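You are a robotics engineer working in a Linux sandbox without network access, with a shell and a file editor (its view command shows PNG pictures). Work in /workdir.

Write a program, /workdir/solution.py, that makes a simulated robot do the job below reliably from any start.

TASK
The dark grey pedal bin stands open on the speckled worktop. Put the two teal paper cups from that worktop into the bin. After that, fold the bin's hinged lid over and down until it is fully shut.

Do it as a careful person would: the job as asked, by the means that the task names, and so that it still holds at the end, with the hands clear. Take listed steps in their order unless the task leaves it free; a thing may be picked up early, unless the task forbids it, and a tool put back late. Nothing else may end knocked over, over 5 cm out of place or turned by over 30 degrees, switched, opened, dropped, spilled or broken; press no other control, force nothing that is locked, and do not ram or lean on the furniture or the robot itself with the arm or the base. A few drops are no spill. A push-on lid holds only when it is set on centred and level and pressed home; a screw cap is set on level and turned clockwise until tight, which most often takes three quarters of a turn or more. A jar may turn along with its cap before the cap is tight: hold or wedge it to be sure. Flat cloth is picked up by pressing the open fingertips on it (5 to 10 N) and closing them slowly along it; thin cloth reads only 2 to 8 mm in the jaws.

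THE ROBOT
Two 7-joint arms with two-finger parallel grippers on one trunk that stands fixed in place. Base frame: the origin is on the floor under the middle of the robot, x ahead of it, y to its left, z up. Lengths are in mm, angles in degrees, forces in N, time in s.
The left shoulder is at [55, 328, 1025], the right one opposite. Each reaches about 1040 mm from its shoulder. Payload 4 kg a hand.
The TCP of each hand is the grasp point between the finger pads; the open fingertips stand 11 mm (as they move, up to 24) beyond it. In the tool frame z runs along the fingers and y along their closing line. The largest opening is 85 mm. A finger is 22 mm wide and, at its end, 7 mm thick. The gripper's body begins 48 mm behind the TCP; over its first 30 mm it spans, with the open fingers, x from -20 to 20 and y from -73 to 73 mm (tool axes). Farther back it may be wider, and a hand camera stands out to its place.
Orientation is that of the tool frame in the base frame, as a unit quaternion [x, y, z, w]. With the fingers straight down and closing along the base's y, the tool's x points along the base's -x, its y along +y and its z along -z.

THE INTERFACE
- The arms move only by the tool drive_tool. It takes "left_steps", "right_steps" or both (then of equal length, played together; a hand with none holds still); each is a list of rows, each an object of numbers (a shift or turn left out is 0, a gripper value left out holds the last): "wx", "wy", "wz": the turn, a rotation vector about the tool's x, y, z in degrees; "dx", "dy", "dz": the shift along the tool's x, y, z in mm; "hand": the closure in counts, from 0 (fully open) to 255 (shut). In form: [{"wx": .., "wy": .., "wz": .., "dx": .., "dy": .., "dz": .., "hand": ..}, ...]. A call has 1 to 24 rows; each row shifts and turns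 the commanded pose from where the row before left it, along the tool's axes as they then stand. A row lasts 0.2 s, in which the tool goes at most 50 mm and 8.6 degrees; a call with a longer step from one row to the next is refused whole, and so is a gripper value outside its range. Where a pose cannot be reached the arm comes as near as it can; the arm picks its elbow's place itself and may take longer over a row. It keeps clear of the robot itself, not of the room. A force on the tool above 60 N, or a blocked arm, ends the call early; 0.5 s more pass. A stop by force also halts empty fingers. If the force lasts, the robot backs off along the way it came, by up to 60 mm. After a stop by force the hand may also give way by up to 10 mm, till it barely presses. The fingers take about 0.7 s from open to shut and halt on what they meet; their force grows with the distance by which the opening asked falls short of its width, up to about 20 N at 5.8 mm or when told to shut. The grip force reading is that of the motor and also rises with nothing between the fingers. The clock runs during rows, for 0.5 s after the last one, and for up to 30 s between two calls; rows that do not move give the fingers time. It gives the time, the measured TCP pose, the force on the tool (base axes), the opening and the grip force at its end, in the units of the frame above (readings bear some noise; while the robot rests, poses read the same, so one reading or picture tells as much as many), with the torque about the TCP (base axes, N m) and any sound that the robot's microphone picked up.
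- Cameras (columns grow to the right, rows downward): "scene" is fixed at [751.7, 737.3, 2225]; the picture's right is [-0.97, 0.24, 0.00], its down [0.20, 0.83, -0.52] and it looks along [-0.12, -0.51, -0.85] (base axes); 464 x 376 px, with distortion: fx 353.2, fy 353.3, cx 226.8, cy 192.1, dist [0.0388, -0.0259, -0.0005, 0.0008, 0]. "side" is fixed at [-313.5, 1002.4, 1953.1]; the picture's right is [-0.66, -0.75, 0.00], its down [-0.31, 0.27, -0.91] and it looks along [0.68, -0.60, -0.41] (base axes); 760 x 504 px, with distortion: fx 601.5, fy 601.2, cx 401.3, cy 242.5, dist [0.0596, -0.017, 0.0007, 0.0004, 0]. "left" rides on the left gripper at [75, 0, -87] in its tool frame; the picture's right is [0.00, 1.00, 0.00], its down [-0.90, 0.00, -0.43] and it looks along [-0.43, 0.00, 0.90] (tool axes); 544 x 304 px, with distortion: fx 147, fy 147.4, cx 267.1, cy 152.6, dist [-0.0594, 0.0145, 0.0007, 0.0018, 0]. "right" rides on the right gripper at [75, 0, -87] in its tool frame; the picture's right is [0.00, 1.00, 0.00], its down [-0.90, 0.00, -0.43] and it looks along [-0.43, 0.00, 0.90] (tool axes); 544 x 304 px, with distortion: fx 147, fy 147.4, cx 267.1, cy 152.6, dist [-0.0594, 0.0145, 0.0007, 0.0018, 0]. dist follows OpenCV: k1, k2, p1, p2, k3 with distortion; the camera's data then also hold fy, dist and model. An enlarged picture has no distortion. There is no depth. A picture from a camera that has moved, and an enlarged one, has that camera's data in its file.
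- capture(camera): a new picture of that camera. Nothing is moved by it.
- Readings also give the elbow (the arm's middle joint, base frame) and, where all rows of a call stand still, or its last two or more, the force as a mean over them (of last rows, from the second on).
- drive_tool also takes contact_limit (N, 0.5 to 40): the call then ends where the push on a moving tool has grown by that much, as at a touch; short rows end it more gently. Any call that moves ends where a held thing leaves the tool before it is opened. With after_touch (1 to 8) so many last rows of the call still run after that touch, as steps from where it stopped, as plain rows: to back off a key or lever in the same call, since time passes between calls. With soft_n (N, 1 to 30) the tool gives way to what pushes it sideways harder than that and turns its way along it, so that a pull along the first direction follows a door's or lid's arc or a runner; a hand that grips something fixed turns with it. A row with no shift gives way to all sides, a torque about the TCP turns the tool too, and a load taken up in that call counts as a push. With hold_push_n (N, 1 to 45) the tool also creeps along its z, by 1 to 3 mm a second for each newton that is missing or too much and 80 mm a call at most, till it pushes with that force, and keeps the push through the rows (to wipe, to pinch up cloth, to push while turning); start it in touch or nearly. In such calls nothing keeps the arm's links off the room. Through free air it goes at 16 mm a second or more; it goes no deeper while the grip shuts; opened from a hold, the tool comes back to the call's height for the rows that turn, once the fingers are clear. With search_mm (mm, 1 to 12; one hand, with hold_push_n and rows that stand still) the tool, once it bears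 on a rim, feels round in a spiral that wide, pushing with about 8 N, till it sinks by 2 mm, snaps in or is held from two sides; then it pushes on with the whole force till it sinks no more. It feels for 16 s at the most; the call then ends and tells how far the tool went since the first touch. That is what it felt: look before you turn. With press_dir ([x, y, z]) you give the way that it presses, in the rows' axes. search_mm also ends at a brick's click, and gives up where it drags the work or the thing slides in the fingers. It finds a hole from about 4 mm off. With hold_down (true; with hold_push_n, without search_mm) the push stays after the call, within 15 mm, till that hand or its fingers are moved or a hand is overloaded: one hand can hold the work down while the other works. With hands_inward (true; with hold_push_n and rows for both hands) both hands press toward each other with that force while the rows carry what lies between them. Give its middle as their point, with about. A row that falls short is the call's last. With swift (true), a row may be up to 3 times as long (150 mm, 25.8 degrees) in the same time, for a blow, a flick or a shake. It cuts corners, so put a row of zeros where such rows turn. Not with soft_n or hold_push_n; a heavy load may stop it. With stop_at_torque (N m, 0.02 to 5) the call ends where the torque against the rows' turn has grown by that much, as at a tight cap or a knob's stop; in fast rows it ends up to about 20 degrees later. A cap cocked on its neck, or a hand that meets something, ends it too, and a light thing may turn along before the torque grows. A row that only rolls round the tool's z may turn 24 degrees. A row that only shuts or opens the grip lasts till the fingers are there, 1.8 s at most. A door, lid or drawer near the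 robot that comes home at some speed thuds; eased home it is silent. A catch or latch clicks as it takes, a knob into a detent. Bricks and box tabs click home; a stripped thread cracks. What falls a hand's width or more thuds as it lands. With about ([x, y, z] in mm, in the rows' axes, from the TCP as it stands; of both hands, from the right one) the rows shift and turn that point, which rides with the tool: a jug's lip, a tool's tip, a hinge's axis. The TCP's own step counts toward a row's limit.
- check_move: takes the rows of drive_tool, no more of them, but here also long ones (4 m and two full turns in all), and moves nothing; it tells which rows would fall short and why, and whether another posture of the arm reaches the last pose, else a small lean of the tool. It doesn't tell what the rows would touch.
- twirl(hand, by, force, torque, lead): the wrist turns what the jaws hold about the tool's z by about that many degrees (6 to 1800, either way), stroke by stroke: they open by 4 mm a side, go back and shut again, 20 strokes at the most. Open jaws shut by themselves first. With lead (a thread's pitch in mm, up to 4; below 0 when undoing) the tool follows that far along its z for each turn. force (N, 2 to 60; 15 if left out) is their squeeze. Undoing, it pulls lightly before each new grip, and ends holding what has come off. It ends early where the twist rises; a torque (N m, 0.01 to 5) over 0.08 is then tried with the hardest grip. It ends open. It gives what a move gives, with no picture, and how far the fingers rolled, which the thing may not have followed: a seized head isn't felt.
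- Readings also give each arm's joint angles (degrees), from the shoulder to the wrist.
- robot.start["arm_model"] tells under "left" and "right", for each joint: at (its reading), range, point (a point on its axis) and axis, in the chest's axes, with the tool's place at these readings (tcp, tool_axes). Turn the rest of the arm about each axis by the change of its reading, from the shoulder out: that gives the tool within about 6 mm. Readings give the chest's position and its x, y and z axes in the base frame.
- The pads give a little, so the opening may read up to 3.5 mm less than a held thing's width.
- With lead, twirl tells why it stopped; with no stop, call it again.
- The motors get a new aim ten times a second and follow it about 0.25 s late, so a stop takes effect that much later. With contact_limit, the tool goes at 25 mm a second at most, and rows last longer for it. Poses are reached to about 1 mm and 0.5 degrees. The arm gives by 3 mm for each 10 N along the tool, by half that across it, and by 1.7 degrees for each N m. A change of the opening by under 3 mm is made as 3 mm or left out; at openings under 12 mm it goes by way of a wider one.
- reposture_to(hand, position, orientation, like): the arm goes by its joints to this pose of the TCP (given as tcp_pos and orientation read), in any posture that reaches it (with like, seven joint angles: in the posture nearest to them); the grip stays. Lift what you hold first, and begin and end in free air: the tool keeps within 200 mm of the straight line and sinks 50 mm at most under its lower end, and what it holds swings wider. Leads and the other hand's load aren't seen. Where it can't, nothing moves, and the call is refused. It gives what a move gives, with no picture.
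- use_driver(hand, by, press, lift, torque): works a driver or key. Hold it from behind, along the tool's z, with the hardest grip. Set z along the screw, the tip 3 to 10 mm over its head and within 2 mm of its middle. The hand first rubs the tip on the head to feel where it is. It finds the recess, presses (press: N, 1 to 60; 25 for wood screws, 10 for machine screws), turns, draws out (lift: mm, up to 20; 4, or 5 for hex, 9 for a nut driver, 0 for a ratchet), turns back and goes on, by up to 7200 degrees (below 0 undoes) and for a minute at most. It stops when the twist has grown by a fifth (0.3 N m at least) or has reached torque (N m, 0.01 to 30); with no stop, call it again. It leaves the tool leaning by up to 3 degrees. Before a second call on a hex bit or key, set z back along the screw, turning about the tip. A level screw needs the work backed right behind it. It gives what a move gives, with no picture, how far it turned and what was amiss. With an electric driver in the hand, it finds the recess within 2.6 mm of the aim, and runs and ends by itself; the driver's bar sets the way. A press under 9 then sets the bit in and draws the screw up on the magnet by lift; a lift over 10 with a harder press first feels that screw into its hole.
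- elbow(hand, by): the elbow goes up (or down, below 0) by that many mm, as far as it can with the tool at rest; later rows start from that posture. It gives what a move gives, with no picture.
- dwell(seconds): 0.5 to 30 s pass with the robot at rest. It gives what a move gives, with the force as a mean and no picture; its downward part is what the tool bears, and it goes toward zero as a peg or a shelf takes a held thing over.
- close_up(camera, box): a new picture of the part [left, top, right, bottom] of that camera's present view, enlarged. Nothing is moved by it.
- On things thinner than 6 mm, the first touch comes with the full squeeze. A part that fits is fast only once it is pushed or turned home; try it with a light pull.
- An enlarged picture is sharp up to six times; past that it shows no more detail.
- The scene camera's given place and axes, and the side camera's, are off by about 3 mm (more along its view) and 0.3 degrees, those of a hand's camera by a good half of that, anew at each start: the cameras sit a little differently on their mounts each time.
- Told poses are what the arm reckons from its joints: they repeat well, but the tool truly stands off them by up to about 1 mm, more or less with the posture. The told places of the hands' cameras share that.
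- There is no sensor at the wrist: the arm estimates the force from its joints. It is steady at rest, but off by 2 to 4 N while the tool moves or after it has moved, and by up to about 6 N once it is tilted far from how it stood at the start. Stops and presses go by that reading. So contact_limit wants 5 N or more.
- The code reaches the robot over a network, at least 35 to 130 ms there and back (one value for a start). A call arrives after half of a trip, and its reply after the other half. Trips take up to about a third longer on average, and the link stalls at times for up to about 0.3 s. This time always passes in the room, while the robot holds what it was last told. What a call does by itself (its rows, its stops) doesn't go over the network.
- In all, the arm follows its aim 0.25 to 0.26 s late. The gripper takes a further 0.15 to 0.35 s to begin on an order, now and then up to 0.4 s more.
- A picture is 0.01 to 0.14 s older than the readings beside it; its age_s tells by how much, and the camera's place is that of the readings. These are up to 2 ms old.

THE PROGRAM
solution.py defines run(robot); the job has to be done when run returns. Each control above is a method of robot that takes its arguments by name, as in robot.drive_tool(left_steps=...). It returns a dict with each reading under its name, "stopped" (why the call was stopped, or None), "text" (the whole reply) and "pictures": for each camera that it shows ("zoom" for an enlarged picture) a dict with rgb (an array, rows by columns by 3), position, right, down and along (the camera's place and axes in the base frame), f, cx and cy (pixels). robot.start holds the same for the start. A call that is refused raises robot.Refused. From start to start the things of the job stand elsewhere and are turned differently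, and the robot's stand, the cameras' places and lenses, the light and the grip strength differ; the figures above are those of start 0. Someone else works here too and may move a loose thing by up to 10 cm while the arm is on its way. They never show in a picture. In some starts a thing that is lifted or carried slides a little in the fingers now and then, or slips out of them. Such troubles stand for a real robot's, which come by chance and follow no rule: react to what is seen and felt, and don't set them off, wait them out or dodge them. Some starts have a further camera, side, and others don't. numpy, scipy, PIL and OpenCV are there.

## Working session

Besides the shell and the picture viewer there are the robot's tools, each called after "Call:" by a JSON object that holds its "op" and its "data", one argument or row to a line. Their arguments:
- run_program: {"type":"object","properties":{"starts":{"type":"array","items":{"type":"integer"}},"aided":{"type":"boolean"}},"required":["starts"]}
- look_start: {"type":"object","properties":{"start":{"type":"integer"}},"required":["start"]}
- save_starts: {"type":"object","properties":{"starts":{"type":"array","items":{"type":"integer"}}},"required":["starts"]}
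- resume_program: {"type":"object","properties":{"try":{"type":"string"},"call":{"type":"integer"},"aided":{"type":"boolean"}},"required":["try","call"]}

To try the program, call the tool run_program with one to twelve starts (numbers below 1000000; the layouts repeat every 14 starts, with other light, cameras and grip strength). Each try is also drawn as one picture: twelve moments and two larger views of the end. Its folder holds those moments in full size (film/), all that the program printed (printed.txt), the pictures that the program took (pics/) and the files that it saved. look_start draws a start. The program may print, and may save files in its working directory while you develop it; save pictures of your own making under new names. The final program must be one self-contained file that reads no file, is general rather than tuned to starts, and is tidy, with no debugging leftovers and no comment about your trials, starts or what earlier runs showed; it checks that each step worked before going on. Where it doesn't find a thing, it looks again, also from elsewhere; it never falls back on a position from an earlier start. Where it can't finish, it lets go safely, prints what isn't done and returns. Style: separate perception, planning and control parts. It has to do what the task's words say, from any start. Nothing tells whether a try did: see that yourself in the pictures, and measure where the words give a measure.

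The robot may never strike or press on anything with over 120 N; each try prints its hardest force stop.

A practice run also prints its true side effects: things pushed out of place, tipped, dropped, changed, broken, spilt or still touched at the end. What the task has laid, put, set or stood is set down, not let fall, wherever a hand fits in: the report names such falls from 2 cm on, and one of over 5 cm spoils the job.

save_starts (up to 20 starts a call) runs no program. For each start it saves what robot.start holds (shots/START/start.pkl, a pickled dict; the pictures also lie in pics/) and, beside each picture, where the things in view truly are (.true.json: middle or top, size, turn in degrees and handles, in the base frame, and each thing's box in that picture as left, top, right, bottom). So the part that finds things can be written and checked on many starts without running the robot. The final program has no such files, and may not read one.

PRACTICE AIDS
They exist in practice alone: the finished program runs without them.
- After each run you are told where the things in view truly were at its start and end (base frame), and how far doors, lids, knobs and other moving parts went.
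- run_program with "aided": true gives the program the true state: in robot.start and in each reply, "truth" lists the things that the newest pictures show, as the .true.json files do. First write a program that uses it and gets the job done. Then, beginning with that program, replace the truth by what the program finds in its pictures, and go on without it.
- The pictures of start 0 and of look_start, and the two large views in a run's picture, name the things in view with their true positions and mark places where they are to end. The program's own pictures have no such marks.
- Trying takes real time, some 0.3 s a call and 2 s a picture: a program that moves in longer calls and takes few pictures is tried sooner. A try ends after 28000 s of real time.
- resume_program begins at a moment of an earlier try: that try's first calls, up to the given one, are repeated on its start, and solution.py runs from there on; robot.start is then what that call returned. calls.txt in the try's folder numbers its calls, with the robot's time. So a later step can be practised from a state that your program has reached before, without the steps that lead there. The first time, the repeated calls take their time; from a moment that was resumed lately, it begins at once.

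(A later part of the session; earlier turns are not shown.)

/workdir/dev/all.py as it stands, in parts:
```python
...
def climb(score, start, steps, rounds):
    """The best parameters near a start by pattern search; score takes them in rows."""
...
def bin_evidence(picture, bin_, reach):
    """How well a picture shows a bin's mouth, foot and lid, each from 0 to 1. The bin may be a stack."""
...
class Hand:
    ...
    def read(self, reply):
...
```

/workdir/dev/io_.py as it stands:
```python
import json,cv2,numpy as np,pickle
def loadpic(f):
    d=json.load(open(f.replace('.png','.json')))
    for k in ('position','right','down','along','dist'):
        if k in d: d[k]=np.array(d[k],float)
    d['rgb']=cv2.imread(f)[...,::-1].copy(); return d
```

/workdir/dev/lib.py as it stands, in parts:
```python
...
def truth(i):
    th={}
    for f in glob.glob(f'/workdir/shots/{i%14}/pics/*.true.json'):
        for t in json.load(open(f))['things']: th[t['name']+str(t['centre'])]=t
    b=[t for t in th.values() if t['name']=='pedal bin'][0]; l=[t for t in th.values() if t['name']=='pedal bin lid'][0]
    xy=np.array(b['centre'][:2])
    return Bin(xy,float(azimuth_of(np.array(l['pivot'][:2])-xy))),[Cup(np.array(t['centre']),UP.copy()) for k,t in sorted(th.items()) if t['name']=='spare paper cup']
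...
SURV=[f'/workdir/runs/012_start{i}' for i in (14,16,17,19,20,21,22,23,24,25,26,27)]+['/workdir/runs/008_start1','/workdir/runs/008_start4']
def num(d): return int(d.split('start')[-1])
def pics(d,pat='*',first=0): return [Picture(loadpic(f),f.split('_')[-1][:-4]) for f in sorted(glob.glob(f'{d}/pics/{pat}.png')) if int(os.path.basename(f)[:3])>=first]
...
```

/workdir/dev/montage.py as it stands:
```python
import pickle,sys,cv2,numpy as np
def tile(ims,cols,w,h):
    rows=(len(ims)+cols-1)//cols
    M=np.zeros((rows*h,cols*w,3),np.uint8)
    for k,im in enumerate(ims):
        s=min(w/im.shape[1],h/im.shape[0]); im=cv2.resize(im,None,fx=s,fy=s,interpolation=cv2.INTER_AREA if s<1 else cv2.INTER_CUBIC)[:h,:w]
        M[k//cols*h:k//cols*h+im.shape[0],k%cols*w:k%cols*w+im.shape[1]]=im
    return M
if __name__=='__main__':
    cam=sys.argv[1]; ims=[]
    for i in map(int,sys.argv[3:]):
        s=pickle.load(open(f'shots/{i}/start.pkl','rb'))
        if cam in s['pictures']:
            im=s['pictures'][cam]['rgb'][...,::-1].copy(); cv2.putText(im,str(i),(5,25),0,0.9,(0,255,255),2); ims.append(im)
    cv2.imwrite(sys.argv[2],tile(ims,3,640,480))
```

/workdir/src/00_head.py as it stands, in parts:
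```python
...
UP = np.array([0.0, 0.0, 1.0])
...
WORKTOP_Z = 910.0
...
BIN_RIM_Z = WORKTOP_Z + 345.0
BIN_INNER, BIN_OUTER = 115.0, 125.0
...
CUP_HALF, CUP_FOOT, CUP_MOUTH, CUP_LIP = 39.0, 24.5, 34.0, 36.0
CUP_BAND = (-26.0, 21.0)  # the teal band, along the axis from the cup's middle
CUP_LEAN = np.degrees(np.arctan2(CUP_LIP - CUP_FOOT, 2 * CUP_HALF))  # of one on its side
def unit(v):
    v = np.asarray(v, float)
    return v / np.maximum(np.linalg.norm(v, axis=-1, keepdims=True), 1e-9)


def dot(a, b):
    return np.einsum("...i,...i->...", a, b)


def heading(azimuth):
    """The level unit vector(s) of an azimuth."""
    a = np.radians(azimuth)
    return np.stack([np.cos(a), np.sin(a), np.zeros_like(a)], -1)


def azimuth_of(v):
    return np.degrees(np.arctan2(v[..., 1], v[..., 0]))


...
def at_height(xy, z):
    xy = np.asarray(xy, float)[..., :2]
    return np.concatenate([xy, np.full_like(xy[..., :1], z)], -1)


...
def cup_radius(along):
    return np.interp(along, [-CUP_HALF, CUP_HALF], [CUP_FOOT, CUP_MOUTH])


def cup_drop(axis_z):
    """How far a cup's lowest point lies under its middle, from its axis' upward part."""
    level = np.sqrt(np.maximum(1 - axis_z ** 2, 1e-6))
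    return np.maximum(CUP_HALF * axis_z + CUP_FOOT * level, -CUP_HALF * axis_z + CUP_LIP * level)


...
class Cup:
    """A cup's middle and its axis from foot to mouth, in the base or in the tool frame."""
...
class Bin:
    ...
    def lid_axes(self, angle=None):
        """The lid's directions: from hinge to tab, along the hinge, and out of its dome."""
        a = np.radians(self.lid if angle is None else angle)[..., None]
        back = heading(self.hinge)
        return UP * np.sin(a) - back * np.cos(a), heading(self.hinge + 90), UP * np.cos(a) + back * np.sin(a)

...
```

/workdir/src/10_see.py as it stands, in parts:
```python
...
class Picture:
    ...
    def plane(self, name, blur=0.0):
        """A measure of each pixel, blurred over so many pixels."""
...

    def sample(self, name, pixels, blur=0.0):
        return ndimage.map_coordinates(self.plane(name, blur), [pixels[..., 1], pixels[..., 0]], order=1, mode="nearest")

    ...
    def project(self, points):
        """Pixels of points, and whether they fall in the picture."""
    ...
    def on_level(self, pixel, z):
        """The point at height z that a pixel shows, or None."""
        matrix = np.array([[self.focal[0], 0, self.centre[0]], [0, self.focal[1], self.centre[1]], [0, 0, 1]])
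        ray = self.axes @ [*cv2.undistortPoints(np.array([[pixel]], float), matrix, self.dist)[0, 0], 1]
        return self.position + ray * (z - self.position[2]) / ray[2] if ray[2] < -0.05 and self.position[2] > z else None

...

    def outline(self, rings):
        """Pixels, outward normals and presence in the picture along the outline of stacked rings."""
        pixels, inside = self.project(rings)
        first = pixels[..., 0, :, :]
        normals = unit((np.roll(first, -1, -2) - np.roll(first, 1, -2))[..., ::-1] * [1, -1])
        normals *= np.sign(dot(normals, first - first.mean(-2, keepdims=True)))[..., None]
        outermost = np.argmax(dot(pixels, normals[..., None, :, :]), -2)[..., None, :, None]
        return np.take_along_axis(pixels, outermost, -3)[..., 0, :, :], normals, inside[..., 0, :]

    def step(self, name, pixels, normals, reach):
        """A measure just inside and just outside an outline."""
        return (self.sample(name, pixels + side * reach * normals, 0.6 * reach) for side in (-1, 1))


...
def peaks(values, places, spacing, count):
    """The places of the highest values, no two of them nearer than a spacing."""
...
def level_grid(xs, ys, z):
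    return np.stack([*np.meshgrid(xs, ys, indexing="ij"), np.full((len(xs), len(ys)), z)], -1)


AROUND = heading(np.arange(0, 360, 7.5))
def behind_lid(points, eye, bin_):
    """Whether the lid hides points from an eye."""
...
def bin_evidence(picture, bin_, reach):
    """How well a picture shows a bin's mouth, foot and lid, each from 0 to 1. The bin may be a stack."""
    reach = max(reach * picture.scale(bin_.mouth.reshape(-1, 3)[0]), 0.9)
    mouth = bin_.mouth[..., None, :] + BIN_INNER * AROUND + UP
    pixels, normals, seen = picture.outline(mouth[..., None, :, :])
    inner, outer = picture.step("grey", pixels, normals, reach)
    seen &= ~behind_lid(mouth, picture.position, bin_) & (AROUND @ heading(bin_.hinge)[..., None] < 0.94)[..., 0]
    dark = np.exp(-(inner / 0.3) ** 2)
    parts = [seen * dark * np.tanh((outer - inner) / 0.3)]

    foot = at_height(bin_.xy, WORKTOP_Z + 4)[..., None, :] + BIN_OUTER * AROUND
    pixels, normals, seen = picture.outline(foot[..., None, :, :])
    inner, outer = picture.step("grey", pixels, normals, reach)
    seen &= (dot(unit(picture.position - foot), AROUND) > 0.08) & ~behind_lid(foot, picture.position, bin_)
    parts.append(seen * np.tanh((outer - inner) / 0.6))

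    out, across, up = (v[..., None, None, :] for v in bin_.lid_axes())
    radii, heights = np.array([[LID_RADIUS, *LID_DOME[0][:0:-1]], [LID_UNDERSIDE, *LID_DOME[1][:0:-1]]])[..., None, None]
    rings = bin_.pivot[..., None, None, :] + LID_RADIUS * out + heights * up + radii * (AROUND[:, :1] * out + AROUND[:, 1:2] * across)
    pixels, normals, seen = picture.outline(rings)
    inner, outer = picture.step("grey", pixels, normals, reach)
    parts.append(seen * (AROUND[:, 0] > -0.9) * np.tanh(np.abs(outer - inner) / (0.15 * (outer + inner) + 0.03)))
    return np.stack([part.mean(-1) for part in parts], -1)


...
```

View /workdir/dev/m.png

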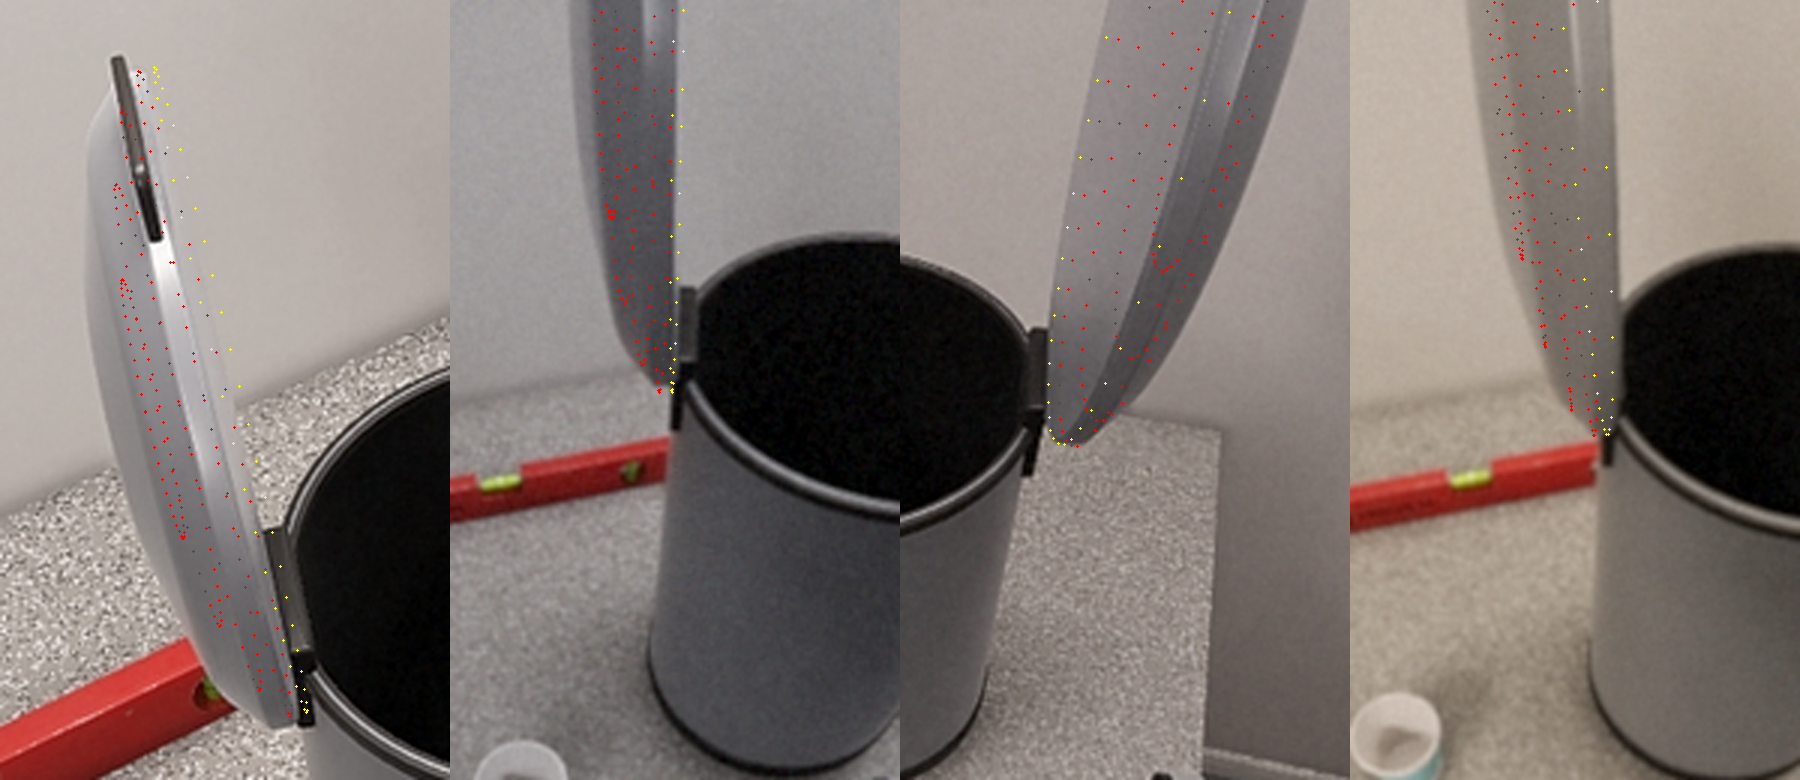

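```bash
cd /workdir/dev && cat > t_s.py <<'E'
from lib import *
import lib
D=[(p,truth(num(d))[0]) for d in SURV for p in pics(d,'*',2) if p.camera!='scene']
D=[(p,b) for p,b in D if -120<(p.position-b.pivot)@b.lid_axes()[2]<250]
print(len(D))
def sc(h):
    lib.LID_DOME=([0,50,85,112,123.5],[h[0]+2,*h])
    return np.mean([bin_evidence(p,b,2.5)[2] for p,b in D])
for st in ([36,31,21,10],[32,28,20,12],[40,33,23,12]):
    print(climb(lambda R:[sc(r) for r in R],st,[2,2,2,2],3))
E
python3 t_s.py
```

```text
10
(array([37.5, 28. , 16.5,  7.5]), np.float32(0.26007792))
(array([26. , 27.5, 17. ,  8. ]), np.float32(0.27178532))
(array([37.5, 28. , 16.5,  7.5]), np.float32(0.26007792))
```

```bash
cd /workdir && sed -i 's/^LID_DOME = .*/LID_DOME = ([0.0, 50.0, 85.0, 112.0, LID_RADIUS], [38.0, 35.0, 29.0, 18.0, 9.0])  # radius, height/' src/00_head.py && python3 - <<'E'
s=open('src/10_see.py').read()
a=s.index("    def outline(self, rings):"); b=s.index("    def step(self")
s=s[:a]+'''    def outline(self, loops):
        """Along the outline of stacked closed loops: pixels, outward normals, spacing, and presence in the picture."""
        pixels, inside = self.project(loops)
        first = pixels[..., 0, :, :]
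        normals = (np.roll(first, -1, -2) - np.roll(first, 1, -2))[..., ::-1] * [0.5, -0.5]
        normals *= np.sign(dot(normals, first).sum(-1))[..., None, None]
        outermost = np.argmax(dot(pixels, normals[..., None, :, :]), -2)[..., None, :, None]
        pixels = np.take_along_axis(pixels, outermost, -3)[..., 0, :, :]
        return pixels, unit(normals), np.linalg.norm(normals, axis=-1), inside[..., 0, :]

'''+s[b:]
s=s.replace("pixels, normals, seen = picture.outline","pixels, normals, _, seen = picture.outline")
s=s.replace('''    def sample(self, name''','''    def teal(self):
        """How teal each pixel is, from 0 to 1, once the colour cast is taken out."""
        level = self.rgb.mean(-1)
        cast = np.median((self.rgb / (level[..., None] + 1))[self.plane("grey") > 0.5], 0)
        red, green, blue = np.moveaxis(self.rgb / cast, -1, 0)
        return np.clip(((np.minimum(green, blue) - red - 0.5 * np.abs(blue - green)) / (level + 15) - 0.04) / 0.3, 0, 1)

    def sample(self, name''')
s+='''

def hidden_by_bin(point, eye, bin_):
    ray = point + np.linspace(0, 1, 150)[:, None] * (eye - point)
    radius = np.linalg.norm(ray[:, :2] - bin_.xy, axis=-1)[ray[:, 2] < BIN_RIM_Z]
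    blocked = (radius > BIN_INNER).any() if radius[0] < BIN_INNER else (radius < BIN_OUTER).any()
    return bool(blocked or behind_lid(point[None], eye, bin_)[0])


def cup_evidence(picture, cup, reach):
    """How well a picture shows a cup's teal band and its white ends, each up to about 1. The cup may be a stack."""
    scale = picture.scale(cup.middle.reshape(-1, 3)[0])
    reach = max(reach * scale, 0.9)
    middle, axis = cup.middle[..., None, :], cup.axis[..., None, :]
    height = dot(picture.position - middle, axis)
    front = picture.position - middle - height[..., None] * axis
    taper = (CUP_MOUTH - CUP_FOOT) / (2 * CUP_HALF)
    facing = (cup_radius(0) + taper * height) / (np.linalg.norm(front, axis=-1) + 1e-6)

    def wall(along, radius, angle):
        radial = np.cos(angle)[..., None] * unit(front) + np.sin(angle)[..., None] * np.cross(axis, unit(front))
        return (middle + np.asarray(along)[..., None] * axis + np.asarray(radius)[..., None] * radial)[..., None, :, :]

    corners, places = [0, 18, 25, 43, 50], np.arange(50)
    along = np.interp(places, corners, np.array(CUP_BAND)[[0, 0, 1, 1, 0]])
    angle = np.interp(places, corners, [-1, 1, 1, -1, -1]) * np.arccos(np.clip(facing, -1, 1))
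    pixels, normals, spacing, seen = picture.outline(wall(along, cup_radius(along), angle))
    inner, outer = picture.step("teal", pixels, normals, reach)
    parts = [(seen * (facing < 1) * spacing * (inner - outer)).sum(-1) / (200 * scale)]

    angle = np.radians(azimuth_of(AROUND))
    for along, radius in ((CUP_HALF - 1.5, CUP_LIP), (-CUP_HALF, CUP_FOOT)):
        pixels, normals, _, seen = picture.outline(wall(along, radius, angle))
        inner, outer = picture.step("grey", pixels, normals, reach)
        seen &= (np.cos(angle) > facing) | ((height - along) * along > 0)
        parts.append((seen * np.tanh((inner - outer) / (0.1 * (inner + outer) + 0.02))).mean(-1))
    return np.stack(parts, -1)


def cup_score(pictures, cup, reach):
    """The fit of cups to the pictures; the nearer a camera, the more it counts."""
    place = cup.middle.reshape(-1, 3)[0]
    weights = np.array([np.linalg.norm(picture.position - place) ** (-1.0 if reach > 4 else -2.0) for picture in pictures])
    return sum(w * cup_evidence(picture, cup, reach) @ [1.0, 0.8, 0.25] for w, picture in zip(weights / weights.sum(), pictures))


def resting_cups(rows, rise, floor):
    """Cups at rest from rows of x, y and azimuth, with their axis risen by an angle."""
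    axis = heading(rows[..., -1]) * np.cos(np.radians(rise)) + UP * np.sin(np.radians(rise))
    return Cup(at_height(rows, floor + cup_drop(axis.ravel()[2])), axis)


def fit_cup(pictures, near, spread, floor=WORKTOP_Z):
    """The resting cup, standing, upside down or lying, that fits best within some distance of a place."""
    steps = np.arange(-spread, spread + 1, 8.0)
    places = level_grid(near[0] + steps, near[1] + steps, 0).reshape(-1, 3)
    fits = []
    for rise, azimuths in ((90, [0]), (-90, [0]), (CUP_LEAN, range(0, 360, 30))):
        rows = np.concatenate([places + [0, 0, azimuth] for azimuth in azimuths])
        values = cup_score(pictures, resting_cups(rows, rise, floor), 8)
        for row in peaks(values, rows, 25, 3):
            for reach, step in ((5, 4.0), (2.5, 2.0), (1.5, 0.8)):
                row, _ = climb(lambda rows: cup_score(pictures, resting_cups(rows, rise, floor), reach),
                               row[:2 + (abs(rise) < 90)], [step, step, 2 * step][:2 + (abs(rise) < 90)], 2)
            cup = resting_cups(row, rise, floor)
            fits.append((cup, cup_score(pictures, cup, 2.5)))
    return max(fits, key=lambda fit: fit[1])


def teal_places(picture, floor=WORKTOP_Z):
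    """Where cups would stand that made the teal spots of a picture, with each spot's area in square mm."""
    count, _, stats, middles = cv2.connectedComponentsWithStats((picture.plane("teal", 0.7) > 0.3).astype(np.uint8))
    for k in range(1, count):
        place = picture.on_level(middles[k], floor + CUP_HALF - 4)
        if place is not None and 250 < place[0] < 1300 and abs(place[1]) < 1200:
            area = stats[k, cv2.CC_STAT_AREA] / picture.scale(place) ** 2
            if stats[k, cv2.CC_STAT_AREA] >= 3 and 60 < area < 12000:
                yield place, area
'''
open('src/10_see.py','w').write(s)
E
cd dev; cat > t_cup.py <<'E'
from lib import *
for d in SURV:
    A=pics(d,'*',2); P=[p for p in A if p.camera!='zoom']; b,cups=truth(num(d))
    print(num(d),[c.middle[:2] for c in cups],[(p.camera[0],*x[:2].round().tolist(),round(a)) for p in P for x,a in teal_places(p)])
    for c in cups:
        V=[p for p in A if p.camera in('zoom','scene') and p.project(c.middle)[1] and not hidden_by_bin(c.middle,p.position,b)]
        t=time.time(); f,s=fit_cup(V,c.middle+[10,-9,0],24)
        print('    ',f.middle-c.middle,f.axis,f'{s:.2f} {time.time()-t:.1f}s',[(100*cup_evidence(p,f,2.5)).astype(int).tolist() for p in V])
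E
python3 t_cup.py
```

```text
14 [array([593., 364.]), array([831., 493.])] [('l', 813.0, 487.0, 1200), ('r', 589.0, 345.0, 1945), ('s', 805.0, 502.0, 1252), ('s', 567.0, 377.0, 854)]
     [ 2.  -0.4  0. ] [0. 0. 1.] 0.78 0.9s [[16, 70, 29], [53, 67, 31], [7, -32, 1]]
     [3.  0.4 0. ] [-0.  0.  1.] 0.75 0.6s [[37, 53, 29], [14, 13, -6]]
16 [array([599., 459.]), array([945., 206.])] [('l', 925.0, 216.0, 1226), ('l', 575.0, 449.0, 136), ('r', 598.0, 446.0, 2199), ('s', 935.0, 172.0, 897)]
     [0.  0.6 0. ] [-0.  0.  1.] 0.79 1.0s [[20, 80, 21], [42, 28, 23], [1, 18, 5]]
     [0. 2. 0.] [-0. -0.  1.] 0.79 0.7s [[40, 63, 34], [0, 11, 9]]
17 [array([685., 165.]), array([871., 369.])] [('l', 850.0, 373.0, 1408), ('l', 664.0, 180.0, 875), ('s', 872.0, 346.0, 1150), ('s', 694.0, 143.0, 895)]
     [-1.   2.6  0. ] [-0.  0.  1.] 0.83 0.7s [[41, 39, 37], [35, 60, 2]]
     [-1.4  3.   0. ] [0. 0. 1.] 1.13 0.7s [[46, 79, 34], [36, 62, 0]]
19 [array([744., 175.]), array([848., -11.])] [('l', 836.0, 7.0, 1520), ('l', 726.0, 188.0, 890), ('r', 735.0, 161.0, 1783), ('s', 841.0, 8.0, 1176), ('s', 735.0, 194.0, 956)]
     [2.6 1.6 0. ] [-0.  0.  1.] 0.89 1.1s [[33, 40, 34], [50, 72, 29], [31, 41, 35]]
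     [3.  2.6 0. ] [ 0. -0.  1.] 0.96 0.8s [[39, 67, 33], [32, 45, 34]]
20 [array([ 711., -107.]), array([ 760., -286.])] [('l', 757.0, -268.0, 2117), ('l', 705.0, -87.0, 1496), ('r', 692.0, -118.0, 1117), ('r', 736.0, -288.0, 930), ('s', 255.0, 1006.0, 2293), ('s', 697.0, -117.0, 1674), ('s', 734.0, -285.0, 623)]
     [0.6 1.4 0. ] [-0. -0.  1.] 0.86 1.2s [[30, 26, 18], [40, 75, 26], [37, 53, 19]]
     [1.  1.4 0. ] [0. 0. 1.] 0.84 0.7s [[30, 26, 30], [39, 63, 29]]
21 [array([665., 331.]), array([936., 306.])] [('l', 914.0, 309.0, 1407), ('l', 639.0, 336.0, 370), ('r', 657.0, 312.0, 1808), ('s', 927.0, 272.0, 1727)]
     [-1.  -0.4  0. ] [ 0. -0.  1.] 0.84 0.7s [[22, 61, 24], [43, 59, 19]]
     [-2.   0.4  0. ] [ 0. -0.  1.] 0.82 0.8s [[35, 56, 25], [21, 33, -18]]
22 [array([665., 345.]), array([838., 302.])] [('l', 817.0, 310.0, 1266), ('l', 640.0, 350.0, 526), ('l', 251.0, -716.0, 104), ('r', 827.0, 290.0, 2006), ('r', 660.0, 331.0, 2067), ('s', 837.0, 324.0, 683), ('s', 673.0, 369.0, 529)]
     [0.  2.4 0. ] [ 0. -0.  1.] 0.80 1.1s [[24, 62, 26], [50, 62, 29], [13, 19, 19]]
     [0.6 2.4 0. ] [ 0. -0.  1.] 0.85 1.0s [[34, 60, 33], [50, 66, 25], [9, 17, 21]]
23 [array([649., 667.]), array([653., 433.])] [('l', 631.0, 424.0, 251), ('l', 639.0, 647.0, 1002), ('r', 642.0, 652.0, 2406), ('r', 633.0, 421.0, 1120), ('s', 648.0, 646.0, 1988), ('s', 650.0, 413.0, 1853)]
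     [ 3.4 -2.6  0. ] [ 0. -0.  1.] 0.83 0.6s [[33, 47, 31], [45, 68, 30]]
     [ 2. -2.  0.] [0. 0. 1.] 0.80 0.6s [[22, 59, 29], [39, 60, 30]]
24 [array([778.,  73.]), array([786., 239.])] [('l', 761.0, 88.0, 1224), ('l', 765.0, 248.0, 1072), ('r', 772.0, 222.0, 1841), ('r', 749.0, 70.0, 239), ('s', 297.0, -922.0, 8052), ('s', 781.0, 97.0, 1466), ('s', 788.0, 265.0, 1093)]
     [1.6 1.4 0. ] [0. 0. 1.] 0.74 0.6s [[40, 18, 36], [42, 62, 28]]
     [0.  1.4 0. ] [-0. -0.  1.] 0.72 0.8s [[36, 41, 35], [39, 45, 18], [37, 0, 22]]
25 [array([817., 127.]), array([845., 292.])] [('l', 797.0, 135.0, 1046), ('l', 821.0, 293.0, 907), ('l', 255.0, -719.0, 1810), ('s', 847.0, 274.0, 1125), ('s', 822.0, 107.0, 745)]
     [-1.6 -2.   0. ] [-0.  0.  1.] 0.55 0.7s [[32, 18, 33], [17, 41, 4]]
     [-2. -1.  0.] [ 0. -0.  1.] 0.66 0.8s [[31, 35, 27], [23, 46, 8]]
26 [array([452., 155.]), array([563.,  59.])] [('l', 552.0, 80.0, 942), ('r', 554.0, 36.0, 1080), ('r', 451.0, 130.0, 1465), ('s', 443.0, 132.0, 1477), ('s', 551.0, 36.0, 1383)]
     [ 3.4 -0.4  0. ] [-0.  0.  1.] 0.47 1.3s [[7, 28, 7], [36, 41, 14], [15, 12, 7]]
     [ 2. -1.  0.] [0. 0. 1.] 0.67 1.1s [[37, 22, 36], [32, 47, 21], [16, 17, 20]]
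27 [array([ 535., -212.]), array([828., -46.])] [('l', 815.0, -29.0, 1575), ('l', 531.0, -190.0, 1680), ('r', 804.0, -57.0, 1407), ('s', 553.0, -192.0, 610), ('s', 834.0, -21.0, 64)]
     [-2.6 -1.4  0. ] [-0.  0.  1.] 0.72 1.2s [[29, 29, 28], [14, 84, 23], [11, -2, 5]]
     [-4. -2.  0.] [ 0. -0.  1.] 0.73 1.1s [[23, 39, 24], [42, 66, 34], [4, -4, 13]]
1 [array([846., 177.]), array([925., 264.])] [('l', 905.0, 266.0, 1514), ('l', 826.0, 184.0, 1262), ('s', 847.0, 200.0, 1391), ('s', 923.0, 287.0, 1250)]
     [ 0.  -0.6  0. ] [-0.  0.  1.] 0.90 0.8s [[41, 64, 40], [29, 21, 23]]
     [ 0.  -1.4  0. ] [-0. -0.  1.] 0.87 0.8s [[42, 60, 40], [28, 23, 17]]
4 [array([867.,  64.]), array([921., -83.])] [('l', 906.0, -68.0, 1784), ('l', 849.0, 77.0, 1431), ('s', 916.0, -60.0, 1131), ('s', 861.0, 86.0, 892)]
     [-0.4  0.6  0. ] [0. 0. 1.] 0.94 0.6s [[48, 59, 40], [23, 33, 22]]
     [0.4 1.6 0. ] [ 0. -0.  1.] 0.99 0.6s [[53, 63, 38], [29, 27, 30]]
```

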